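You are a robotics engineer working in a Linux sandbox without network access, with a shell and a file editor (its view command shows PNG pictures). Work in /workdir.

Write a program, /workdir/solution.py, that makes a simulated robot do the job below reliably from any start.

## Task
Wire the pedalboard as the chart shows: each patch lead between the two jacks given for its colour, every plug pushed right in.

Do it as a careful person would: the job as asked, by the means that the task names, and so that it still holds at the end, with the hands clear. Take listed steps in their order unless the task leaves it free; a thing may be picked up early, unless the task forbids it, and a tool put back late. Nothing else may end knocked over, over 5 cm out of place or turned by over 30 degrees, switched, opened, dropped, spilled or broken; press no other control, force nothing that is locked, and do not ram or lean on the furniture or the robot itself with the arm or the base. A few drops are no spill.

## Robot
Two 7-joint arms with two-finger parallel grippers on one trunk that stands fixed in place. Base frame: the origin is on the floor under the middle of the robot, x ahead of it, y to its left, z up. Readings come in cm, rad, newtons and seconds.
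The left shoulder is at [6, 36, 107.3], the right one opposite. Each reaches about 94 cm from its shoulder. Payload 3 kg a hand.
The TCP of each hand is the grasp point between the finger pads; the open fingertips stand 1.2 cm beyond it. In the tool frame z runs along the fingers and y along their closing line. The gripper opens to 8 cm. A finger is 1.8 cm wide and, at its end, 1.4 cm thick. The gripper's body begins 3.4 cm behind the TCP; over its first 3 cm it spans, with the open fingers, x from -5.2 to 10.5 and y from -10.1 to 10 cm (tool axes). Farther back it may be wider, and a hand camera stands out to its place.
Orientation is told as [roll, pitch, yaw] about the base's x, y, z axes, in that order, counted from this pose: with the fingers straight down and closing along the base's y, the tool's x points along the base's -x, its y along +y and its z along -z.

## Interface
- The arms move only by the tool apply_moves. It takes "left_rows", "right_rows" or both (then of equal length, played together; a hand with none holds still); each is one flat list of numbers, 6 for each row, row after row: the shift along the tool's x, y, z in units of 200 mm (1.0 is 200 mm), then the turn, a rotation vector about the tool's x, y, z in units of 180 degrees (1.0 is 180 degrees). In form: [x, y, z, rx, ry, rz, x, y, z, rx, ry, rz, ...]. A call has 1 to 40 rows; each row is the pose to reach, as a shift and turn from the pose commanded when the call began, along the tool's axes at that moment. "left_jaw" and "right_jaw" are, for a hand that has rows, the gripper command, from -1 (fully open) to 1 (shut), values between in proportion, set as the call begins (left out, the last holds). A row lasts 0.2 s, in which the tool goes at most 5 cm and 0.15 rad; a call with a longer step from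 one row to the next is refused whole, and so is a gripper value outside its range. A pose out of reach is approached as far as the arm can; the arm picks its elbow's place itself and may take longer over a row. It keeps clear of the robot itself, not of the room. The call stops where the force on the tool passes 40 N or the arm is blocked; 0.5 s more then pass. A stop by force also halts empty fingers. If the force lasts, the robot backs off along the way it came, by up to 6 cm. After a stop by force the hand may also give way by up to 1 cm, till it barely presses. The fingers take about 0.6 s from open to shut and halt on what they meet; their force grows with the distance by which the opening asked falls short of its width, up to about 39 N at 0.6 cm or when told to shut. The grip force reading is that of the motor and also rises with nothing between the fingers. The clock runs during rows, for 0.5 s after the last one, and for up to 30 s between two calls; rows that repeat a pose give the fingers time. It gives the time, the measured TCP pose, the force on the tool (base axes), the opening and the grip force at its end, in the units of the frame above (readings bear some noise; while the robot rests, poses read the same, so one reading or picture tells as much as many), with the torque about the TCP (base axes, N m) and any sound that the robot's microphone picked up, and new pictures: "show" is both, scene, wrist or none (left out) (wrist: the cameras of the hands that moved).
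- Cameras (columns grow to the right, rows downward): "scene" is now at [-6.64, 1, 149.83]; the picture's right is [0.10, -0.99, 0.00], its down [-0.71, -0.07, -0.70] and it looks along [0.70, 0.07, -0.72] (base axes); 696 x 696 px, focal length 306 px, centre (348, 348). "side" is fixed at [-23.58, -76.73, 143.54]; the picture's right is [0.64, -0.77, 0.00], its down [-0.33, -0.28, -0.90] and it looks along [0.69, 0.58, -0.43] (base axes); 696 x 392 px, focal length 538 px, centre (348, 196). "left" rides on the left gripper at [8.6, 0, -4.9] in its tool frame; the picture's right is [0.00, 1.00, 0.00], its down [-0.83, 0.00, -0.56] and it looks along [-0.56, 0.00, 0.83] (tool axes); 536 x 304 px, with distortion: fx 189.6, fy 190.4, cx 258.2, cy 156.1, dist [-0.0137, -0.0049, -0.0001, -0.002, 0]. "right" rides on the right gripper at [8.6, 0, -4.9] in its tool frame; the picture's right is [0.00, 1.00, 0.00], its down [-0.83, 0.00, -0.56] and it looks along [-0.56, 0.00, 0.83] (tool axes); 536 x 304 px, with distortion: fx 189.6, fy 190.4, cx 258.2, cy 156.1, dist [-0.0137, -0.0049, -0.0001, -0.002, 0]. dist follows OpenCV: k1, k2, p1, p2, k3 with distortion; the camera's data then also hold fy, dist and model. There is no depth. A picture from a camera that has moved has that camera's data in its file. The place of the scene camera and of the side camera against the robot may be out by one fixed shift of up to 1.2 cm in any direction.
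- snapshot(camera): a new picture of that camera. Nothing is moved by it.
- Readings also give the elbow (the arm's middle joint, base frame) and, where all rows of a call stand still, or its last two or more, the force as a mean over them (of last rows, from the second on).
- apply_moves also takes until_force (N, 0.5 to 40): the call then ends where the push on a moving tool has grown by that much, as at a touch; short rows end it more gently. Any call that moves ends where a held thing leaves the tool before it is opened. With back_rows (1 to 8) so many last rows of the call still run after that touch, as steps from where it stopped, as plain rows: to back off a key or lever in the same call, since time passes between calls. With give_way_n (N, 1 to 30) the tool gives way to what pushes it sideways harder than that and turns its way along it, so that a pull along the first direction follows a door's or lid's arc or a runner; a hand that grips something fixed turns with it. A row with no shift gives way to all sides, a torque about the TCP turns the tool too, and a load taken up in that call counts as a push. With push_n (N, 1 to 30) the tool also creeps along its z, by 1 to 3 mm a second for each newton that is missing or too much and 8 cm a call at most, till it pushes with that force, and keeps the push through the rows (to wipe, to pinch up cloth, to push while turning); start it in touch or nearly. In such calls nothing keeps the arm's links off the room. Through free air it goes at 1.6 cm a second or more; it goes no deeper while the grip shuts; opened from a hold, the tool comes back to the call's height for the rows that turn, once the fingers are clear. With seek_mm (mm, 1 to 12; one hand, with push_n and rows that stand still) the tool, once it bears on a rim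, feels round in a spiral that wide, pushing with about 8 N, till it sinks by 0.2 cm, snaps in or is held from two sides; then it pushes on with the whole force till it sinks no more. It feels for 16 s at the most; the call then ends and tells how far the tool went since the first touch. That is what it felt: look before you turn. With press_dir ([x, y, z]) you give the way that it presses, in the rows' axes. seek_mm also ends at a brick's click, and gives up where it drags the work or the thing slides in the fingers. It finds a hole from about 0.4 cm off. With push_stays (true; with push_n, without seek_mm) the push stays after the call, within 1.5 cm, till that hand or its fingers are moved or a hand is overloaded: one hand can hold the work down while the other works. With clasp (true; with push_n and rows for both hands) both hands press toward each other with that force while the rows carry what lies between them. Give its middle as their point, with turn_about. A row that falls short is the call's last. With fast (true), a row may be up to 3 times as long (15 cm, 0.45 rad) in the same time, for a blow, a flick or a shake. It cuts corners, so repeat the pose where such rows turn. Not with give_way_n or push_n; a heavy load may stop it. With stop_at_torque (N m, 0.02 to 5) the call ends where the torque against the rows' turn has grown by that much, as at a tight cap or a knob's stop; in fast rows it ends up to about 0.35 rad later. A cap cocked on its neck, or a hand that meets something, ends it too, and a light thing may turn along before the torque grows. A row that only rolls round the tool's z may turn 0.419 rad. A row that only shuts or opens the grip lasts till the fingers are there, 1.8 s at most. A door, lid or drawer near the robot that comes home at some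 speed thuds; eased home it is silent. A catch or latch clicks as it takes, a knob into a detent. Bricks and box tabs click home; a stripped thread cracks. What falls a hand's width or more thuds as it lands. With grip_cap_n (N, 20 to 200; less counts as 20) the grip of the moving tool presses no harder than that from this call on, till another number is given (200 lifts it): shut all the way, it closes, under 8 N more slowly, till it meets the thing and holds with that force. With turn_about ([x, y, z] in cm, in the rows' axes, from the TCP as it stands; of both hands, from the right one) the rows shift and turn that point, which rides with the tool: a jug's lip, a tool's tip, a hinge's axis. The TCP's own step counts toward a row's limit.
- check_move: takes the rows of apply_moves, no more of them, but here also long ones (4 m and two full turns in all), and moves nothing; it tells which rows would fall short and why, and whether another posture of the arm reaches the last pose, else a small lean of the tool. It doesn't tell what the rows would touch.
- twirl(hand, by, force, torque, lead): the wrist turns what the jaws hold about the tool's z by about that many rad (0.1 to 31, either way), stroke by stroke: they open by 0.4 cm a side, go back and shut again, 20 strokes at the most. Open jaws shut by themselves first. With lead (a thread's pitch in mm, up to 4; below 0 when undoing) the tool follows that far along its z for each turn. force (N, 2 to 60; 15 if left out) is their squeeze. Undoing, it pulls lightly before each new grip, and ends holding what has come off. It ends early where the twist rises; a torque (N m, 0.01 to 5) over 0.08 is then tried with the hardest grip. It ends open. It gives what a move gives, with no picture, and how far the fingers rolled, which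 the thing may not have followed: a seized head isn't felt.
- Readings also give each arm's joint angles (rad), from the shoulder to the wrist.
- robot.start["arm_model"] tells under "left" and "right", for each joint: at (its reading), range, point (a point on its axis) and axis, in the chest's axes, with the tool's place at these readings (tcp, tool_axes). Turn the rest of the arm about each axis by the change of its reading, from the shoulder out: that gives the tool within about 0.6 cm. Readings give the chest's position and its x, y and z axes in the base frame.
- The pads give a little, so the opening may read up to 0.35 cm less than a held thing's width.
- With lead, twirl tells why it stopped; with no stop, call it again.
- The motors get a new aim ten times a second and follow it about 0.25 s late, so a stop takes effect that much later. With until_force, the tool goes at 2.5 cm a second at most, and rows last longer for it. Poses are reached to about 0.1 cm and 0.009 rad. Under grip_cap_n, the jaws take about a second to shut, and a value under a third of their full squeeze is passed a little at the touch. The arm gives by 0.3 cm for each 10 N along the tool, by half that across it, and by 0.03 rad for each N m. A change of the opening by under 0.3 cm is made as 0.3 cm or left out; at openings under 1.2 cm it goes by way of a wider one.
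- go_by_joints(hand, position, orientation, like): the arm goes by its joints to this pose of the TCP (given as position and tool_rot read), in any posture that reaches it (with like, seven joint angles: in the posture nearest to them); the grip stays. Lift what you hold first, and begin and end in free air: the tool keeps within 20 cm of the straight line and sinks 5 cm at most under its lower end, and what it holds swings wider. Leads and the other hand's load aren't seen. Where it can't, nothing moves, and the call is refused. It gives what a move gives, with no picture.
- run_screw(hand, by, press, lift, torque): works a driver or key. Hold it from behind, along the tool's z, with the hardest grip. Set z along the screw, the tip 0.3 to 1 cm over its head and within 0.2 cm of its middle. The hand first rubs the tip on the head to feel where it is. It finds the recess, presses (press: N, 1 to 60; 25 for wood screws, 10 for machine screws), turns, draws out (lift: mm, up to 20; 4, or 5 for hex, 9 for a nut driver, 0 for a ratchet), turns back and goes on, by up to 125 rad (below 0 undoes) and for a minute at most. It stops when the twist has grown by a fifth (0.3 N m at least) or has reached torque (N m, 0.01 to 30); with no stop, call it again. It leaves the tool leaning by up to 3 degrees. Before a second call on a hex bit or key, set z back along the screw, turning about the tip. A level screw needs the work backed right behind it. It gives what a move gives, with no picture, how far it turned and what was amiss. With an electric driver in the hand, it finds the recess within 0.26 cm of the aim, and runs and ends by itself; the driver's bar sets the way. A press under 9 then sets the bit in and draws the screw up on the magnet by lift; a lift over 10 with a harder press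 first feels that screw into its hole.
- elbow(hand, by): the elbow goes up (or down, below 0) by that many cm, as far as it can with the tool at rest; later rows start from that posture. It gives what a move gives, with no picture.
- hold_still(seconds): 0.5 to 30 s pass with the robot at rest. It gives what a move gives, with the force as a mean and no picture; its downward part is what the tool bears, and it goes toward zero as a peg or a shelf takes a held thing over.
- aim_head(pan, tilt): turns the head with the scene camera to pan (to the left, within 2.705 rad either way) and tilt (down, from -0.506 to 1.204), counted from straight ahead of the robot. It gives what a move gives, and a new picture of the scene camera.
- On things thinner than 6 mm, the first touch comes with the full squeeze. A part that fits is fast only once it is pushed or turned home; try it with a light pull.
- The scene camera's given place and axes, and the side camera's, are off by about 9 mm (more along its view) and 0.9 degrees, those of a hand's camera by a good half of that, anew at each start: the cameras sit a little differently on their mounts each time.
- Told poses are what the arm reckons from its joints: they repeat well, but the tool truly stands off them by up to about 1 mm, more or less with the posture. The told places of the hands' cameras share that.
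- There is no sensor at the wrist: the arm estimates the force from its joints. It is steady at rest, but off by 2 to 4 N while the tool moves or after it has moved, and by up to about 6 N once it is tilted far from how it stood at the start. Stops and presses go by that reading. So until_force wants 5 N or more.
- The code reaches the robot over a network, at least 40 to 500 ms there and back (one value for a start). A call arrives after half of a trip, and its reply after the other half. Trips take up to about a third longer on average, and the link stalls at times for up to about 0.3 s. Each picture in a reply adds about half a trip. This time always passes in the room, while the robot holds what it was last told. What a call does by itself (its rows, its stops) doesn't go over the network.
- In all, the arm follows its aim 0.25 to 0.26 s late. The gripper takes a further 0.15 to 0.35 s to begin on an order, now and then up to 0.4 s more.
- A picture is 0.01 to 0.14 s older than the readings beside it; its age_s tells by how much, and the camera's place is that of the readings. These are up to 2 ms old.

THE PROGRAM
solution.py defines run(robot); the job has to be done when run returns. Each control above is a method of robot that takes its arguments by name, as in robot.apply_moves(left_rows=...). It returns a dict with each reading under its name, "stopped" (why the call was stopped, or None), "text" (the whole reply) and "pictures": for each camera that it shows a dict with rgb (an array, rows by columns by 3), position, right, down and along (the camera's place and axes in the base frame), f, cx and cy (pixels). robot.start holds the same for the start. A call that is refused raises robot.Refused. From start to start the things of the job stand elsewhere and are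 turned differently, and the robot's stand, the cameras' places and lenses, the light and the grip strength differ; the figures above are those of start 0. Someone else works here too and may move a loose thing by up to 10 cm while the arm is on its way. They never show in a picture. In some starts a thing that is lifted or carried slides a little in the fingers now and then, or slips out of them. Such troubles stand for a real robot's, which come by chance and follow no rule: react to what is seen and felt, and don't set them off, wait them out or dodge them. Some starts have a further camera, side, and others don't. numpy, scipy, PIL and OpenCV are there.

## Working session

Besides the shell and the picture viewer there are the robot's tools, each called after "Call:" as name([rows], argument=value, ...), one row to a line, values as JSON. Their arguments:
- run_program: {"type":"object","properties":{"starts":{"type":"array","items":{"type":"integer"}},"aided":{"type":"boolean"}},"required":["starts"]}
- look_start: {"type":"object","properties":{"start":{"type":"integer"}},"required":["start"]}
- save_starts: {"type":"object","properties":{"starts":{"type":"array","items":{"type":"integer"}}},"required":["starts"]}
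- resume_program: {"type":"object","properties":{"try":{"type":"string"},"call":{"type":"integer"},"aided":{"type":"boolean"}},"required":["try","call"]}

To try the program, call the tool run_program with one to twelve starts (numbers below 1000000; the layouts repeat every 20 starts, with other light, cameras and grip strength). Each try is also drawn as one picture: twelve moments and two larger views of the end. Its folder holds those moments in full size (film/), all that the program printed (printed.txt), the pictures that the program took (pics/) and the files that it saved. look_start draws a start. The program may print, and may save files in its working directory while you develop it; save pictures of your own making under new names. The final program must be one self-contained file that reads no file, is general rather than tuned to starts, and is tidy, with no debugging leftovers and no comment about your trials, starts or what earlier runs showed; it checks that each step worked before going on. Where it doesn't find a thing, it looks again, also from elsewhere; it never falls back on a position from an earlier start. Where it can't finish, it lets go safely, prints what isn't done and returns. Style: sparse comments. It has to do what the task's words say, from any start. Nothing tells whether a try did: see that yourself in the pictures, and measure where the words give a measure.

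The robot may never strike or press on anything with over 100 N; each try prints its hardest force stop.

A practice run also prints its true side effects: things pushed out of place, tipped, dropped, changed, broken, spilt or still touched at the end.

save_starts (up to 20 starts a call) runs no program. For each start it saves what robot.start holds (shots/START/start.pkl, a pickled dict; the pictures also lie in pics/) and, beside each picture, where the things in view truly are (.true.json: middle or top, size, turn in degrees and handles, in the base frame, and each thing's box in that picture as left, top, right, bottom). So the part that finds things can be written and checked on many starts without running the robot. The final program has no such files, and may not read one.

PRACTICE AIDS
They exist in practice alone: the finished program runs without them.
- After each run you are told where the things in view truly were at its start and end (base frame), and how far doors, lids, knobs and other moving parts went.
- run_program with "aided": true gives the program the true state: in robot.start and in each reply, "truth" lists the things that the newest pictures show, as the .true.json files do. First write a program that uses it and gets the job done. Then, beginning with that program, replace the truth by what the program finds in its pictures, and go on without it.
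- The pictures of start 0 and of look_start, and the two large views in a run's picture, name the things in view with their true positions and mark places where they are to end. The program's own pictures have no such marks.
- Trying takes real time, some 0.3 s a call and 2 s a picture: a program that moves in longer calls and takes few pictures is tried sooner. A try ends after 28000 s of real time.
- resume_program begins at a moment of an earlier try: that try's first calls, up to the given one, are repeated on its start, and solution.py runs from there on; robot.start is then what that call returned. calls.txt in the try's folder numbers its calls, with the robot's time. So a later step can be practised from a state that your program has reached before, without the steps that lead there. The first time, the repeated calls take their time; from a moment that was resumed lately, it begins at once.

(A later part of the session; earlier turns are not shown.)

Call:
run_program(starts=[60,61,64,66,68,69,70,71,76,77,78,79], aided=false)

```text
start 60: the program ran to its end; ended at 872 s after 377 calls; force stops 0; side effects: none; picture: runs/031_start60/film.png
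truly, at the start (base frame, cm): red patch lead middle [61.7, -17.5, 76.2]; red jack plug middle [73.7, -15.8, 76.6], turned -90.0 degrees; red jack plug middle [73.7, -19.2, 76.6], turned -90.0 degrees; yellow patch lead middle [61.7, -3.1, 76.2]; yellow jack plug middle [73.7, -1.4, 76.6], turned -90.0 degrees; yellow jack plug middle [73.7, -4.8, 76.6], turned -90.0 degrees; blue patch lead middle [61.7, -31.9, 76.2]; blue jack plug middle [73.7, -30.2, 76.6], turned -90.0 degrees; blue jack plug middle [73.7, -33.6, 76.6], turned -90.0 degrees; green patch lead middle [61.7, -10.3, 76.2]; green jack plug middle [73.7, -8.6, 76.6], turned -90.0 degrees; green jack plug middle [73.7, -12.0, 76.6], turned -90.0 degrees; white patch lead middle [61.7, -24.7, 76.2]; white jack plug middle [73.7, -23.0, 76.6], turned -90.0 degrees; white jack plug middle [73.7, -26.4, 76.6], turned -90.0 degrees; pedalboard middle [72.8, 28.0, 80.1], turned -90.0 degrees
truly, at the end (base frame, cm): red patch lead middle [58.7, 39.5, 78.6]; red jack plug middle [67.7, 29.9, 80.3], turned -90.0 degrees; red jack plug middle [67.8, 48.9, 80.3], turned -90.0 degrees; yellow patch lead middle [56.5, 42.0, 78.1]; yellow jack plug middle [67.8, 39.4, 80.3], turned -91.0 degrees; yellow jack plug middle [67.8, 45.3, 80.3], turned -90.0 degrees; blue patch lead middle [59.5, 23.3, 79.5]; blue jack plug middle [67.8, 35.8, 80.3], turned -91.0 degrees; blue jack plug middle [67.8, 10.9, 80.3], turned -90.0 degrees; green patch lead middle [57.4, 14.1, 78.3]; green jack plug middle [67.8, 20.4, 80.3], turned -90.0 degrees; green jack plug middle [67.8, 7.3, 80.3], turned -90.0 degrees; white patch lead middle [57.0, 22.3, 78.1]; white jack plug middle [67.8, 26.3, 80.3], turned -90.0 degrees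; white jack plug middle [67.8, 16.8, 80.3], turned -90.0 degrees
All five leads are plugged in.

start 61: the program ran to its end; ended at 1073 s after 422 calls; force stops 0; side effects: none; picture: runs/031_start61/film.png
truly, at the start (base frame, cm): red patch lead middle [61.7, -22.5, 76.2]; red jack plug middle [73.7, -20.8, 76.6], turned -90.0 degrees; red jack plug middle [73.7, -24.2, 76.6], turned -90.0 degrees; yellow patch lead middle [61.7, -8.1, 76.2]; yellow jack plug middle [73.7, -6.4, 76.6], turned -90.0 degrees; yellow jack plug middle [73.7, -9.8, 76.6], turned -90.0 degrees; blue patch lead middle [61.7, -36.9, 76.2]; blue jack plug middle [73.7, -35.2, 76.6], turned -90.0 degrees; blue jack plug middle [73.7, -38.6, 76.6], turned -90.0 degrees; green patch lead middle [61.7, -15.3, 76.2]; green jack plug middle [73.7, -13.6, 76.6], turned -90.0 degrees; green jack plug middle [73.7, -17.0, 76.6], turned -90.0 degrees; white patch lead middle [61.7, -29.7, 76.2]; white jack plug middle [73.7, -28.0, 76.6], turned -90.0 degrees; white jack plug middle [73.7, -31.4, 76.6], turned -90.0 degrees; lead board middle [65.3, -22.5, 75.4], turned -90.0 degrees
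truly, at the end (base frame, cm): red patch lead middle [59.0, 34.4, 78.8]; red jack plug middle [68.3, 24.9, 80.3], turned -91.0 degrees; red jack plug middle [68.5, 43.8, 80.3], turned -90.0 degrees; yellow patch lead middle [57.3, 39.1, 78.2]; yellow jack plug middle [68.5, 40.2, 80.3], turned -91.0 degrees; yellow jack plug middle [68.4, 34.3, 80.3], turned -91.0 degrees; blue patch lead middle [59.4, 18.4, 79.8]; blue jack plug middle [68.1, 5.9, 80.3], turned -91.0 degrees; blue jack plug middle [68.4, 30.7, 80.3], turned -90.0 degrees; green patch lead middle [57.7, 9.0, 78.3]; green jack plug middle [68.2, 15.3, 80.3], turned -90.0 degrees; green jack plug middle [68.0, 2.3, 80.3], turned -91.0 degrees; white patch lead middle [57.4, 17.2, 78.1]; white jack plug middle [68.2, 21.2, 80.3], turned -90.0 degrees; white jack plug middle [68.1, 11.8, 80.3], turned -91.0 degrees
All five leads are plugged in.

start 64: the program ran to its end; ended at 842 s after 360 calls; force stops 0; side effects: none; picture: runs/031_start64/film.png
truly, at the start (base frame, cm): red patch lead middle [56.7, -27.5, 76.2]; red jack plug middle [68.7, -25.8, 76.6], turned -90.0 degrees; red jack plug middle [68.7, -29.3, 76.6], turned -90.0 degrees; yellow patch lead middle [56.7, -13.1, 76.2]; yellow jack plug middle [68.7, -11.4, 76.6], turned -90.0 degrees; yellow jack plug middle [68.7, -14.9, 76.6], turned -90.0 degrees; blue patch lead middle [56.7, -42.0, 76.2]; blue jack plug middle [68.7, -40.2, 76.6], turned -90.0 degrees; blue jack plug middle [68.7, -43.7, 76.6], turned -90.0 degrees; green patch lead middle [56.7, -20.3, 76.2]; green jack plug middle [68.7, -18.6, 76.6], turned -90.0 degrees; green jack plug middle [68.7, -22.1, 76.6], turned -90.0 degrees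; white patch lead middle [56.7, -34.7, 76.2]; white jack plug middle [68.7, -33.0, 76.6], turned -90.0 degrees; white jack plug middle [68.7, -36.5, 76.6], turned -90.0 degrees; pedalboard middle [67.8, 18.0, 80.1], turned -90.0 degrees
truly, at the end (base frame, cm): red patch lead middle [53.6, 29.8, 78.4]; red jack plug middle [62.7, 38.8, 80.3], turned -90.0 degrees; red jack plug middle [62.6, 19.8, 80.3], turned -91.0 degrees; yellow patch lead middle [51.5, 33.6, 78.1]; yellow jack plug middle [62.7, 35.2, 80.3], turned -90.0 degrees; yellow jack plug middle [62.7, 29.3, 80.3], turned -91.0 degrees; blue patch lead middle [53.7, 13.3, 79.8]; blue jack plug middle [62.5, 0.8, 80.3], turned -91.0 degrees; blue jack plug middle [62.6, 25.7, 80.3], turned -90.0 degrees; green patch lead middle [52.1, 4.0, 78.2]; green jack plug middle [62.6, 10.3, 80.3], turned -90.0 degrees; green jack plug middle [62.5, -2.8, 80.3], turned -91.0 degrees; white patch lead middle [51.8, 11.5, 77.7]; white jack plug middle [62.5, 6.7, 80.3], turned -91.0 degrees; white jack plug middle [62.6, 16.2, 80.3], turned -90.0 degrees; lead board middle [60.3, -27.5, 75.4], turned -90.0 degrees
All five leads are plugged in.

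start 66: the program ran to its end; ended at 841 s after 358 calls; force stops 0; side effects: none; picture: runs/031_start66/film.png
truly, at the start (base frame, cm): red patch lead middle [52.9, -17.4, 76.2]; red jack plug middle [64.9, -15.7, 76.6], turned -90.0 degrees; red jack plug middle [64.9, -19.2, 76.6], turned -90.0 degrees; yellow patch lead middle [52.9, -3.0, 76.2]; yellow jack plug middle [65.0, -1.3, 76.6], turned -90.0 degrees; yellow jack plug middle [65.0, -4.8, 76.6], turned -90.0 degrees; blue patch lead middle [52.9, -31.8, 76.2]; blue jack plug middle [64.9, -30.1, 76.6], turned -90.0 degrees; blue jack plug middle [64.9, -33.6, 76.6], turned -90.0 degrees; green patch lead middle [52.9, -10.2, 76.2]; green jack plug middle [65.0, -8.5, 76.6], turned -90.0 degrees; green jack plug middle [64.9, -12.0, 76.6], turned -90.0 degrees; white patch lead middle [52.9, -24.6, 76.2]; white jack plug middle [64.9, -22.9, 76.6], turned -90.0 degrees; white jack plug middle [64.9, -26.4, 76.6], turned -90.0 degrees; pedalboard middle [62.8, 28.0, 80.1], turned -90.0 degrees
truly, at the end (base frame, cm): red patch lead middle [48.4, 39.6, 78.8]; red jack plug middle [57.6, 30.0, 80.3], turned -91.0 degrees; red jack plug middle [57.7, 48.9, 80.3], turned -90.0 degrees; yellow patch lead middle [46.4, 43.8, 78.2]; yellow jack plug middle [57.7, 45.4, 80.3], turned -90.0 degrees; yellow jack plug middle [57.7, 39.5, 80.3], turned -91.0 degrees; blue patch lead middle [49.6, 23.4, 79.5]; blue jack plug middle [57.6, 35.9, 80.3], turned -94.0 degrees; blue jack plug middle [57.6, 11.0, 80.3], turned -91.0 degrees; green patch lead middle [47.2, 14.1, 78.3]; green jack plug middle [57.6, 20.5, 80.3], turned -90.0 degrees; green jack plug middle [57.6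, 7.4, 80.3], turned -91.0 degrees; white patch lead middle [46.9, 21.6, 77.7]; white jack plug middle [57.6, 16.9, 80.3], turned -90.0 degrees; white jack plug middle [57.6, 26.4, 80.3], turned -90.0 degrees; pedalboard middle [63.8, 28.2, 80.1], turned -90.0 degrees
All five leads are plugged in.

start 68: the program ran to its end; ended at 824 s after 381 calls; force stops 0; side effects: none; picture: runs/031_start68/film.png
truly, at the start (base frame, cm): red patch lead middle [61.7, -27.5, 76.2]; red jack plug middle [73.7, -25.8, 76.6], turned -90.0 degrees; red jack plug middle [73.7, -29.2, 76.6], turned -90.0 degrees; yellow patch lead middle [61.7, -13.1, 76.2]; yellow jack plug middle [73.7, -11.4, 76.6], turned -90.0 degrees; yellow jack plug middle [73.7, -14.8, 76.6], turned -90.0 degrees; blue patch lead middle [61.7, -41.9, 76.2]; blue jack plug middle [73.7, -40.2, 76.6], turned -90.0 degrees; blue jack plug middle [73.7, -43.6, 76.6], turned -90.0 degrees; green patch lead middle [61.7, -20.3, 76.2]; green jack plug middle [73.7, -18.6, 76.6], turned -90.0 degrees; green jack plug middle [73.7, -22.0, 76.6], turned -90.0 degrees; white patch lead middle [61.7, -34.7, 76.2]; white jack plug middle [73.7, -33.0, 76.6], turned -90.0 degrees; white jack plug middle [73.7, -36.4, 76.6], turned -90.0 degrees; lead board middle [65.3, -27.5, 75.4], turned -90.0 degrees
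truly, at the end (base frame, cm): red patch lead middle [58.0, 29.3, 78.9]; red jack plug middle [67.3, 19.9, 80.3], turned -91.0 degrees; red jack plug middle [67.4, 38.8, 80.3], turned -90.0 degrees; yellow patch lead middle [56.2, 33.8, 78.3]; yellow jack plug middle [67.4, 35.2, 80.3], turned -90.0 degrees; yellow jack plug middle [67.4, 29.4, 80.3], turned -90.0 degrees; blue patch lead middle [58.5, 13.3, 79.7]; blue jack plug middle [67.3, 0.9, 80.3], turned -91.0 degrees; blue jack plug middle [67.3, 25.7, 80.3], turned -90.0 degrees; green patch lead middle [56.9, 3.9, 78.2]; green jack plug middle [67.3, 10.3, 80.3], turned -90.0 degrees; green jack plug middle [67.3, -2.7, 80.3], turned -90.0 degrees; white patch lead middle [56.6, 11.5, 77.7]; white jack plug middle [67.3, 6.8, 80.3], turned -90.0 degrees; white jack plug middle [67.3, 16.2, 80.3], turned -90.0 degrees
All five leads are plugged in.

start 69: the program ran to its end; ended at 966 s after 433 calls; force stops 0; side effects: none; picture: runs/031_start69/film.png
truly, at the start (base frame, cm): red patch lead middle [71.7, -7.5, 76.2]; red jack plug middle [83.7, -5.8, 76.6], turned -90.0 degrees; red jack plug middle [83.7, -9.3, 76.6], turned -90.0 degrees; yellow patch lead middle [71.7, 6.8, 76.2]; yellow jack plug middle [83.8, 8.6, 76.6], turned -90.0 degrees; yellow jack plug middle [83.8, 5.1, 76.6], turned -90.0 degrees; blue patch lead middle [71.7, -22.0, 76.2]; blue jack plug middle [83.7, -20.2, 76.6], turned -90.0 degrees; blue jack plug middle [83.7, -23.7, 76.6], turned -90.0 degrees; green patch lead middle [71.7, -0.3, 76.2]; green jack plug middle [83.7, 1.4, 76.6], turned -90.0 degrees; green jack plug middle [83.7, -2.1, 76.6], turned -90.0 degrees; white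 patch lead middle [71.7, -14.7, 76.2]; white jack plug middle [83.7, -13.0, 76.6], turned -90.0 degrees; white jack plug middle [83.7, -16.5, 76.6], turned -90.0 degrees; pedalboard middle [82.8, 38.0, 80.1], turned -90.0 degrees
truly, at the end (base frame, cm): red patch lead middle [68.3, 49.7, 78.3]; red jack plug middle [77.4, 58.8, 80.3], turned -90.0 degrees; red jack plug middle [77.4, 39.8, 80.3], turned -90.0 degrees; yellow patch lead middle [66.2, 53.3, 78.0]; yellow jack plug middle [77.4, 55.2, 80.3], turned -90.0 degrees; yellow jack plug middle [77.4, 49.3, 80.3], turned -90.0 degrees; blue patch lead middle [68.4, 33.1, 79.7]; blue jack plug middle [77.5, 20.8, 80.3], turned -90.0 degrees; blue jack plug middle [77.4, 45.7, 80.3], turned -90.0 degrees; green patch lead middle [67.2, 23.8, 78.0]; green jack plug middle [77.5, 17.2, 80.3], turned -90.0 degrees; green jack plug middle [77.5, 30.3, 80.3], turned -89.0 degrees; white patch lead middle [65.9, 31.4, 77.4]; white jack plug middle [77.4, 36.2, 80.3], turned -90.0 degrees; white jack plug middle [77.5, 26.7, 80.3], turned -90.0 degrees
the red plug did not go into its jack
All five leads are plugged in.

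start 70: the program ran to its end; ended at 977 s after 451 calls; force stops 0; side effects: none; picture: runs/031_start70/film.png
truly, at the start (base frame, cm): red patch lead middle [61.7, -27.5, 76.2]; red jack plug middle [73.7, -25.8, 76.6], turned -90.0 degrees; red jack plug middle [73.7, -29.2, 76.6], turned -90.0 degrees; yellow patch lead middle [61.7, -13.1, 76.2]; yellow jack plug middle [73.7, -11.4, 76.6], turned -90.0 degrees; yellow jack plug middle [73.7, -14.8, 76.6], turned -90.0 degrees; blue patch lead middle [61.7, -41.9, 76.2]; blue jack plug middle [73.7, -40.2, 76.6], turned -90.0 degrees; blue jack plug middle [73.7, -43.6, 76.6], turned -90.0 degrees; green patch lead middle [61.7, -20.3, 76.2]; green jack plug middle [73.7, -18.6, 76.6], turned -90.0 degrees; green jack plug middle [73.7, -22.0, 76.6], turned -90.0 degrees; white patch lead middle [61.7, -34.7, 76.2]; white jack plug middle [73.7, -33.0, 76.6], turned -90.0 degrees; white jack plug middle [73.7, -36.4, 76.6], turned -90.0 degrees; pedalboard middle [72.8, 18.0, 80.1], turned -90.0 degrees
truly, at the end (base frame, cm): red patch lead middle [58.3, 29.4, 78.8]; red jack plug middle [67.7, 20.0, 80.3], turned -90.0 degrees; red jack plug middle [67.6, 39.0, 80.3], turned -89.0 degrees; yellow patch lead middle [56.4, 33.9, 78.3]; yellow jack plug middle [67.6, 35.4, 80.3], turned -90.0 degrees; yellow jack plug middle [67.6, 29.5, 80.3], turned -90.0 degrees; blue patch lead middle [59.5, 13.3, 79.6]; blue jack plug middle [67.7, 25.9, 80.3], turned -90.0 degrees; blue jack plug middle [67.8, 1.0, 80.3], turned -90.0 degrees; green patch lead middle [57.3, 4.1, 78.3]; green jack plug middle [67.7, 10.5, 80.3], turned -89.0 degrees; green jack plug middle [67.8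, -2.6, 80.3], turned -90.0 degrees; white patch lead middle [56.8, 11.4, 78.1]; white jack plug middle [67.7, 6.9, 80.3], turned -90.0 degrees; white jack plug middle [67.7, 16.4, 80.3], turned -89.0 degrees
the red plug did not go into its jack
the blue plug did not go into its jack
All five leads are plugged in.

start 71: the program ran to its end; ended at 861 s after 371 calls; force stops 0; side effects: none; picture: runs/031_start71/film.png
truly, at the start (base frame, cm): red patch lead middle [51.7, -12.5, 76.2]; red jack plug middle [63.7, -10.8, 76.6], turned -90.0 degrees; red jack plug middle [63.7, -14.3, 76.6], turned -90.0 degrees; yellow patch lead middle [51.7, 1.9, 76.2]; yellow jack plug middle [63.8, 3.6, 76.6], turned -90.0 degrees; yellow jack plug middle [63.7, 0.1, 76.6], turned -90.0 degrees; blue patch lead middle [51.7, -27.0, 76.2]; blue jack plug middle [63.7, -25.2, 76.6], turned -90.0 degrees; blue jack plug middle [63.7, -28.7, 76.6], turned -90.0 degrees; green patch lead middle [51.7, -5.3, 76.2]; green jack plug middle [63.7, -3.6, 76.6], turned -90.0 degrees; green jack plug middle [63.7, -7.1, 76.6], turned -90.0 degrees; white patch lead middle [51.7, -19.7, 76.2]; white jack plug middle [63.7, -18.0, 76.6], turned -90.0 degrees; white jack plug middle [63.7, -21.5, 76.6], turned -90.0 degrees; pedalboard middle [62.2, 34.7, 80.1], turned -89.0 degrees
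truly, at the end (base frame, cm): red patch lead middle [47.8, 46.0, 78.4]; red jack plug middle [57.1, 36.6, 80.3], turned -89.0 degrees; red jack plug middle [56.7, 55.6, 80.3], turned -88.0 degrees; yellow patch lead middle [45.8, 49.0, 77.4]; yellow jack plug middle [56.9, 46.1, 80.3], turned -89.0 degrees; yellow jack plug middle [56.7, 52.0, 80.3], turned -88.0 degrees; blue patch lead middle [49.0, 29.8, 79.4]; blue jack plug middle [56.9, 42.5, 80.3], turned -89.0 degrees; blue jack plug middle [57.5, 17.6, 80.3], turned -89.0 degrees; green patch lead middle [47.1, 20.5, 78.0]; green jack plug middle [57.5, 14.0, 80.3], turned -89.0 degrees; green jack plug middle [57.3, 27.1, 80.3], turned -88.0 degrees; white patch lead middle [45.7, 28.2, 77.5]; white jack plug middle [57.1, 33.0, 80.3], turned -89.0 degrees; white jack plug middle [57.3, 23.5, 80.3], turned -89.0 degrees; pedalboard middle [63.3, 35.0, 80.1], turned -89.0 degrees
All five leads are plugged in.

start 76: the program ran to its end; ended at 924 s after 414 calls; force stops 0; side effects: none; picture: runs/031_start76/film.png
truly, at the start (base frame, cm): red patch lead middle [71.7, -22.5, 76.2]; red jack plug middle [83.7, -20.8, 76.6], turned -90.0 degrees; red jack plug middle [83.7, -24.3, 76.6], turned -90.0 degrees; yellow patch lead middle [71.7, -8.2, 76.2]; yellow jack plug middle [83.7, -6.4, 76.6], turned -90.0 degrees; yellow jack plug middle [83.7, -9.9, 76.6], turned -90.0 degrees; blue patch lead middle [71.7, -37.0, 76.2]; blue jack plug middle [83.7, -35.2, 76.6], turned -90.0 degrees; blue jack plug middle [83.7, -38.7, 76.6], turned -90.0 degrees; green patch lead middle [71.7, -15.3, 76.2]; green jack plug middle [83.7, -13.6, 76.6], turned -90.0 degrees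; green jack plug middle [83.7, -17.1, 76.6], turned -90.0 degrees; white patch lead middle [71.7, -29.7, 76.2]; white jack plug middle [83.7, -28.0, 76.6], turned -90.0 degrees; white jack plug middle [83.7, -31.5, 76.6], turned -90.0 degrees; pedalboard middle [82.8, 23.0, 80.1], turned -90.0 degrees
truly, at the end (base frame, cm): red patch lead middle [68.2, 34.1, 78.7]; red jack plug middle [77.5, 24.7, 80.3], turned -91.0 degrees; red jack plug middle [77.5, 43.6, 80.3], turned -89.0 degrees; yellow patch lead middle [66.3, 38.1, 77.8]; yellow jack plug middle [77.5, 40.1, 80.3], turned -90.0 degrees; yellow jack plug middle [77.5, 34.2, 80.3], turned -90.0 degrees; blue patch lead middle [68.7, 18.1, 79.7]; blue jack plug middle [77.5, 5.7, 80.3], turned -90.0 degrees; blue jack plug middle [77.5, 30.6, 80.3], turned -89.0 degrees; green patch lead middle [67.1, 8.7, 78.3]; green jack plug middle [77.5, 15.2, 80.3], turned -90.0 degrees; green jack plug middle [77.5, 2.1, 80.3], turned -90.0 degrees; white patch lead middle [66.0, 16.3, 77.4]; white jack plug middle [77.5, 21.1, 80.3], turned -90.0 degrees; white jack plug middle [77.5, 11.6, 80.3], turned -90.0 degrees
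All five leads are plugged in.

start 77: the program ran to its end; ended at 907 s after 403 calls; force stops 0; side effects: none; picture: runs/031_start77/film.png
truly, at the start (base frame, cm): red patch lead middle [62.2, -28.1, 76.2]; red jack plug middle [74.2, -26.1, 76.6], turned -89.0 degrees; red jack plug middle [74.3, -29.6, 76.6], turned -89.0 degrees; yellow patch lead middle [62.0, -13.7, 76.2]; yellow jack plug middle [74.0, -11.7, 76.6], turned -89.0 degrees; yellow jack plug middle [74.1, -15.2, 76.6], turned -89.0 degrees; blue patch lead middle [62.4, -42.5, 76.2]; blue jack plug middle [74.4, -40.5, 76.6], turned -89.0 degrees; blue jack plug middle [74.5, -44.0, 76.6], turned -89.0 degrees; green patch lead middle [62.1, -20.8, 76.2]; green jack plug middle [74.1, -18.9, 76.6], turned -89.0 degrees; green jack plug middle [74.2, -22.4, 76.6], turned -89.0 degrees; white patch lead middle [62.3, -35.2, 76.2]; white jack plug middle [74.3, -33.3, 76.6], turned -89.0 degrees; white jack plug middle [74.4, -36.8, 76.6], turned -89.0 degrees; lead board middle [65.8, -28.0, 75.4], turned -89.0 degrees
truly, at the end (base frame, cm): red patch lead middle [58.3, 31.0, 78.6]; red jack plug middle [67.3, 21.4, 80.3], turned -91.0 degrees; red jack plug middle [67.6, 40.3, 80.3], turned -90.0 degrees; yellow patch lead middle [56.2, 34.6, 77.9]; yellow jack plug middle [67.5, 36.8, 80.3], turned -90.0 degrees; yellow jack plug middle [67.4, 30.9, 80.3], turned -91.0 degrees; blue patch lead middle [57.9, 14.5, 79.2]; blue jack plug middle [67.1, 2.4, 80.3], turned -91.0 degrees; blue jack plug middle [67.4, 27.3, 80.3], turned -90.0 degrees; green patch lead middle [57.5, 6.9, 78.9]; green jack plug middle [67.1, -1.2, 80.3], turned -92.0 degrees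; green jack plug middle [67.2, 11.9, 80.3], turned -90.0 degrees; white patch lead middle [56.5, 13.2, 77.7]; white jack plug middle [67.2, 8.3, 80.3], turned -91.0 degrees; white jack plug middle [67.3, 17.8, 80.3], turned -90.0 degrees; lead board middle [65.8, -28.0, 75.4], turned -89.0 degrees
All five leads are plugged in.

start 78: the program ran to its end; ended at 839 s after 345 calls; force stops 0; side effects: none; picture: runs/031_start78/film.png
truly, at the start (base frame, cm): red patch lead middle [51.7, -17.5, 76.2]; red jack plug middle [63.7, -15.8, 76.6], turned -90.0 degrees; red jack plug middle [63.7, -19.2, 76.6], turned -90.0 degrees; yellow patch lead middle [51.7, -3.1, 76.2]; yellow jack plug middle [63.7, -1.4, 76.6], turned -90.0 degrees; yellow jack plug middle [63.7, -4.8, 76.6], turned -90.0 degrees; blue patch lead middle [51.7, -31.9, 76.2]; blue jack plug middle [63.7, -30.2, 76.6], turned -90.0 degrees; blue jack plug middle [63.7, -33.6, 76.6], turned -90.0 degrees; green patch lead middle [51.7, -10.3, 76.2]; green jack plug middle [63.7, -8.6, 76.6], turned -90.0 degrees; green jack plug middle [63.7, -12.0, 76.6], turned -90.0 degrees; white patch lead middle [51.7, -24.7, 76.2]; white jack plug middle [63.7, -23.0, 76.6], turned -90.0 degrees; white jack plug middle [63.7, -26.4, 76.6], turned -90.0 degrees; lead board middle [55.3, -17.5, 75.4], turned -90.0 degrees
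truly, at the end (base frame, cm): red patch lead middle [48.1, 41.0, 78.7]; red jack plug middle [57.2, 31.5, 80.3], turned -91.0 degrees; red jack plug middle [57.3, 50.4, 80.3], turned -90.0 degrees; yellow patch lead middle [46.2, 43.9, 77.6]; yellow jack plug middle [57.3, 41.0, 80.3], turned -90.0 degrees; yellow jack plug middle [57.3, 46.8, 80.3], turned -90.0 degrees; blue patch lead middle [49.4, 24.9, 79.3]; blue jack plug middle [57.2, 37.4, 80.3], turned 95.0 degrees; blue jack plug middle [57.2, 12.5, 80.3], turned -90.0 degrees; green patch lead middle [46.5, 15.2, 78.4]; green jack plug middle [57.2, 8.9, 80.3], turned -91.0 degrees; green jack plug middle [57.2, 21.9, 80.3], turned -90.0 degrees; white patch lead middle [45.7, 23.3, 77.5]; white jack plug middle [57.2, 27.9, 80.3], turned -90.0 degrees; white jack plug middle [57.2, 18.4, 80.3], turned -90.0 degrees; pedalboard middle [63.4, 29.6, 80.1], turned -90.0 degrees
All five leads are plugged in.

start 79: the program ran to its end; ended at 846 s after 373 calls; force stops 0; side effects: none; picture: runs/031_start79/film.png
truly, at the start (base frame, cm): red patch lead middle [56.7, -27.5, 76.2]; red jack plug middle [68.7, -25.8, 76.6], turned -90.0 degrees; red jack plug middle [68.7, -29.3, 76.6], turned -90.0 degrees; yellow patch lead middle [56.7, -13.1, 76.2]; yellow jack plug middle [68.7, -11.4, 76.6], turned -90.0 degrees; yellow jack plug middle [68.7, -14.9, 76.6], turned -90.0 degrees; blue patch lead middle [56.7, -42.0, 76.2]; blue jack plug middle [68.7, -40.2, 76.6], turned -90.0 degrees; blue jack plug middle [68.7, -43.7, 76.6], turned -90.0 degrees; green patch lead middle [56.7, -20.3, 76.2]; green jack plug middle [68.7, -18.6, 76.6], turned -90.0 degrees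; green jack plug middle [68.7, -22.1, 76.6], turned -90.0 degrees; white patch lead middle [56.7, -34.7, 76.2]; white jack plug middle [68.7, -33.0, 76.6], turned -90.0 degrees; white jack plug middle [68.7, -36.5, 76.6], turned -90.0 degrees; pedalboard middle [67.8, 18.0, 80.1], turned -90.0 degrees
truly, at the end (base frame, cm): red patch lead middle [53.8, 29.8, 78.3]; red jack plug middle [63.0, 38.8, 80.3], turned -90.0 degrees; red jack plug middle [62.8, 19.9, 80.3], turned -91.0 degrees; yellow patch lead middle [51.8, 33.4, 77.8]; yellow jack plug middle [63.0, 35.2, 80.3], turned -90.0 degrees; yellow jack plug middle [62.9, 29.4, 80.3], turned -91.0 degrees; blue patch lead middle [53.9, 13.3, 79.9]; blue jack plug middle [62.7, 0.9, 80.3], turned -91.0 degrees; blue jack plug middle [62.9, 25.7, 80.3], turned -90.0 degrees; green patch lead middle [52.3, 4.0, 78.3]; green jack plug middle [62.8, 10.3, 80.3], turned -90.0 degrees; green jack plug middle [62.7, -2.7, 80.3], turned -91.0 degrees; white patch lead middle [52.0, 11.5, 77.9]; white jack plug middle [62.7, 6.8, 80.3], turned -91.0 degrees; white jack plug middle [62.8, 16.2, 80.3], turned -90.0 degrees; lead board middle [60.3, -27.5, 75.4], turned -90.0 degrees
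All five leads are plugged in.
```

View /workdir/runs/031_start78/film.png

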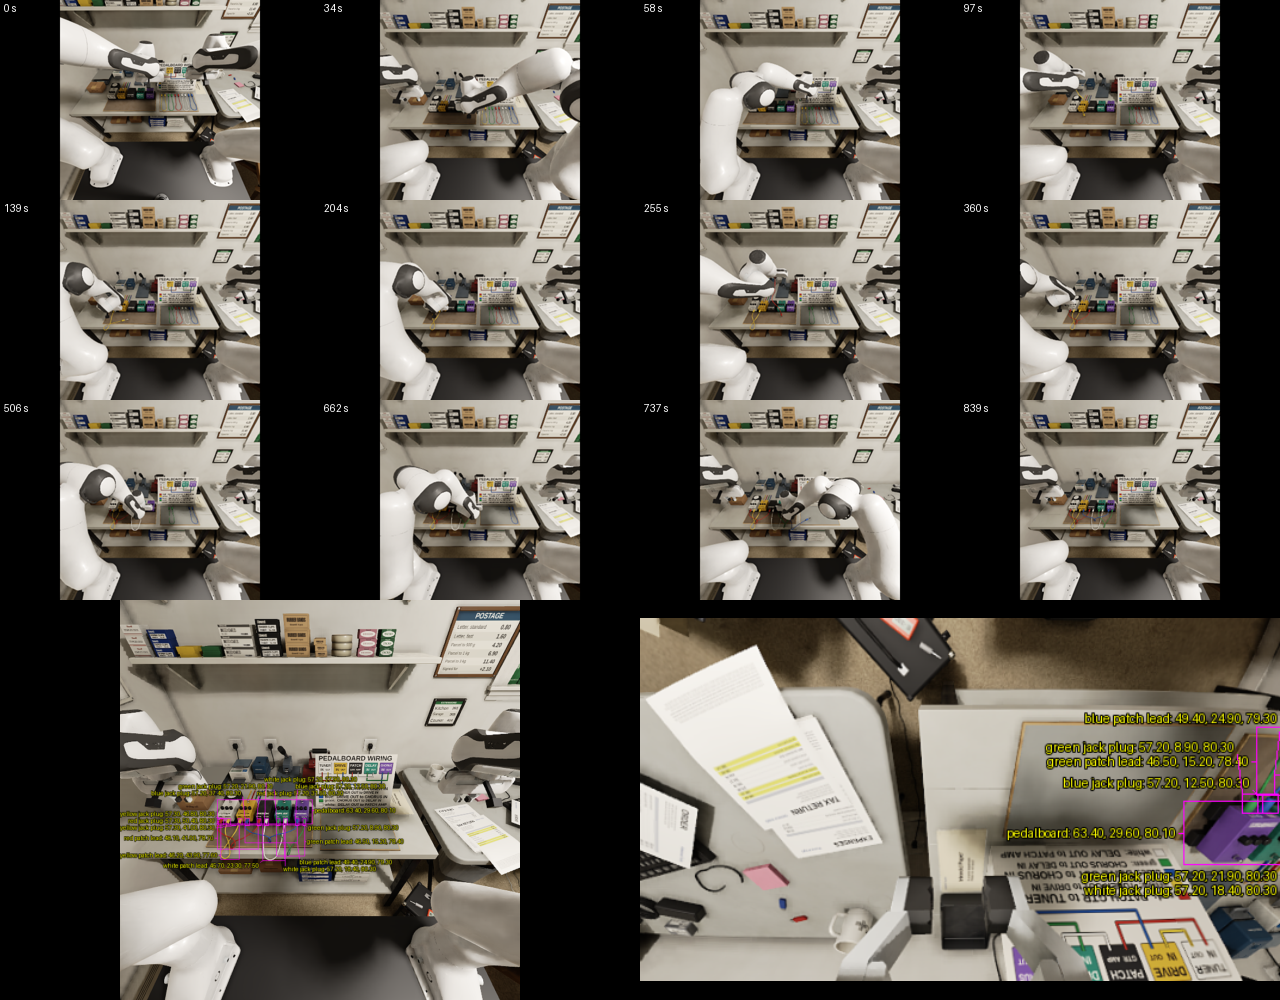

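```bash
cd /workdir; ls runs/031_start78; ls runs/031_start78/pics | tail -12; ls runs/031_start78/film; cat dev/pc.py; for d in runs/031_start*; do echo $d; cat $d/printed.txt; done; tail -15 runs/031_start78/calls.txt | cut -c1-220
```

```text
calls.txt
film
film.png
pics
printed.txt
solution.py
365_left.json
365_left.png
373_left.json
373_left.png
389_left.json
389_left.png
391_left.json
391_left.png
393_left.json
393_left.png
395_left.json
395_left.png
00_0s.png
01_34s.png
02_58s.png
03_97s.png
04_139s.png
05_204s.png
06_255s.png
07_360s.png
08_506s.png
09_662s.png
10_737s.png
11_839s.png
import pickle,sys,numpy as np,cv2
# usage: pc.py run:idx,idx run:idx ...
ims=[]
for a in sys.argv[1:]:
    run,idx=a.split(':');L=pickle.load(open(f'/workdir/runs/{run}/log.pkl','rb'))
    for i in map(int,idx.split(',')):
        tag,side,m,g,r=L[i];im=np.clip(r['pictures'][side]['rgb']*1.25,0,255).astype(np.uint8)[::-1,::-1].copy()
        cv2.putText(im,f'{run[4:]} {i} {tag[:12]} {side[0]}',(4,14),0,0.5,(0,255,255));ims.append(im)
while len(ims)%3: ims.append(np.zeros_like(ims[0]))
cv2.imwrite('/workdir/v/pc.png',np.vstack([np.hstack(ims[i:i+3]) for i in range(0,len(ims),3)])[...,::-1])
runs/031_start60
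All five leads are plugged in.
runs/031_start61
All five leads are plugged in.
runs/031_start64
All five leads are plugged in.
runs/031_start66
All five leads are plugged in.
runs/031_start68
All five leads are plugged in.
runs/031_start69
the red plug did not go into its jack
All five leads are plugged in.
runs/031_start70
the red plug did not go into its jack
the blue plug did not go into its jack
All five leads are plugged in.
runs/031_start71
All five leads are plugged in.
runs/031_start76
All five leads are plugged in.
runs/031_start77
All five leads are plugged in.
runs/031_start78
All five leads are plugged in.
runs/031_start79
All five leads are plugged in.
331 815.1 s apply_moves
332 816.0 s apply_moves
333 819.0 s apply_moves
334 820.5 s apply_moves
335 821.7 s apply_moves
336 823.8 s go_by_joints
337 825.0 s apply_moves
338 826.5 s go_by_joints
339 827.6 s apply_moves
340 830.0 s go_by_joints
341 831.1 s apply_moves
342 833.6 s go_by_joints
343 835.5 s apply_moves
344 838.2 s go_by_joints
345 839.1 s apply_moves
```

```bash
cd /workdir && cat > dev/endpics.py <<'E'
import sys,glob,cv2,numpy as np
rows=[]
for run in sys.argv[2:]:
    fs=sorted(f for f in glob.glob(f'runs/{run}/pics/*.png') if 'scene' not in f and 'side' not in f)[-3:]
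    ims=[]
    for f in fs:
        im=np.clip(cv2.imread(f)*1.2,0,255).astype(np.uint8)[::-1,::-1].copy()
        cv2.putText(im,run[4:]+' '+f.split('/')[-1],(4,14),0,0.5,(0,255,255));ims.append(im)
    rows.append(np.hstack(ims))
cv2.imwrite(sys.argv[1],np.vstack(rows))
E
python3 dev/endpics.py v/e1.png 031_start78 031_start66 031_start70 031_start69
python3 dev/endpics.py v/e2.png 031_start60 031_start61 031_start64 031_start68
python3 dev/endpics.py v/e3.png 031_start71 031_start76 031_start77 031_start79
cat > dev/line.py <<'E'
import numpy as np
D={
60:"r67.7,29.9 r67.8,48.9 y67.8,39.4 y67.8,45.3 b67.8,35.8 b67.8,10.9 g67.8,20.4 g67.8,7.3 w67.8,26.3 w67.8,16.8",
61:"r68.3,24.9 r68.5,43.8 y68.5,40.2 y68.4,34.3 b68.1,5.9 b68.4,30.7 g68.2,15.3 g68.0,2.3 w68.2,21.2 w68.1,11.8",
64:"r62.7,38.8 r62.6,19.8 y62.7,35.2 y62.7,29.3 b62.5,0.8 b62.6,25.7 g62.6,10.3 g62.5,-2.8 w62.5,6.7 w62.6,16.2",
66:"r57.6,30.0 r57.7,48.9 y57.7,45.4 y57.7,39.5 b57.6,35.9 b57.6,11.0 g57.6,20.5 g57.6,7.4 w57.6,16.9 w57.6,26.4",
68:"r67.3,19.9 r67.4,38.8 y67.4,35.2 y67.4,29.4 b67.3,0.9 b67.3,25.7 g67.3,10.3 g67.3,-2.7 w67.3,6.8 w67.3,16.2",
69:"r77.4,58.8 r77.4,39.8 y77.4,55.2 y77.4,49.3 b77.5,20.8 b77.4,45.7 g77.5,17.2 g77.5,30.3 w77.4,36.2 w77.5,26.7",
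70:"r67.7,20.0 r67.6,39.0 y67.6,35.4 y67.6,29.5 b67.7,25.9 b67.8,1.0 g67.7,10.5 g67.8,-2.6 w67.7,6.9 w67.7,16.4",
71:"r57.1,36.6 r56.7,55.6 y56.9,46.1 y56.7,52.0 b56.9,42.5 b57.5,17.6 g57.5,14.0 g57.3,27.1 w57.1,33.0 w57.3,23.5",
76:"r77.5,24.7 r77.5,43.6 y77.5,40.1 y77.5,34.2 b77.5,5.7 b77.5,30.6 g77.5,15.2 g77.5,2.1 w77.5,21.1 w77.5,11.6",
77:"r67.3,21.4 r67.6,40.3 y67.5,36.8 y67.4,30.9 b67.1,2.4 b67.4,27.3 g67.1,-1.2 g67.2,11.9 w67.2,8.3 w67.3,17.8",
78:"r57.2,31.5 r57.3,50.4 y57.3,41.0 y57.3,46.8 b57.2,37.4 b57.2,12.5 g57.2,8.9 g57.2,21.9 w57.2,27.9 w57.2,18.4",
79:"r63.0,38.8 r62.8,19.9 y63.0,35.2 y62.9,29.4 b62.7,0.9 b62.9,25.7 g62.8,10.3 g62.7,-2.7 w62.7,6.8 w62.8,16.2"}
for s,t in D.items():
    P=sorted([(float(w[1:].split(',')[1]),float(w[1:].split(',')[0]),w[0]) for w in t.split()],reverse=True)
    y=np.array([p[0] for p in P]);x=np.array([p[1] for p in P]);c=np.polyfit(y-y.mean(),x,1)
    print(s,''.join(p[2] for p in P),'off line max %.2f'%abs(x-np.polyval(c,y-y.mean())).max(),'mean x %.2f y %.2f'%(x.mean(),y.mean()))
E
python3 dev/line.py
```

```text
60 ryybrwgwbg off line max 0.09 mean x 67.79 y 28.10
61 ryybrwgwbg off line max 0.05 mean x 68.27 y 23.04
64 ryybrwgwbg off line max 0.04 mean x 62.60 y 18.00
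66 ryybrwgwbg off line max 0.05 mean x 57.63 y 28.19
68 ryybrwgwbg off line max 0.05 mean x 67.33 y 18.05
69 ryybrwgwbg off line max 0.05 mean x 77.44 y 38.00
70 ryybrwgwbg off line max 0.05 mean x 67.69 y 18.20
71 ryybrwgwbg off line max 0.04 mean x 57.10 y 34.80
76 ryybrwgwbg off line max 0.00 mean x 77.50 y 22.89
77 ryybrwgwbg off line max 0.05 mean x 67.31 y 19.59
78 ryybrwgwbg off line max 0.05 mean x 57.23 y 29.67
79 ryybrwgwbg off line max 0.04 mean x 62.83 y 18.05
```

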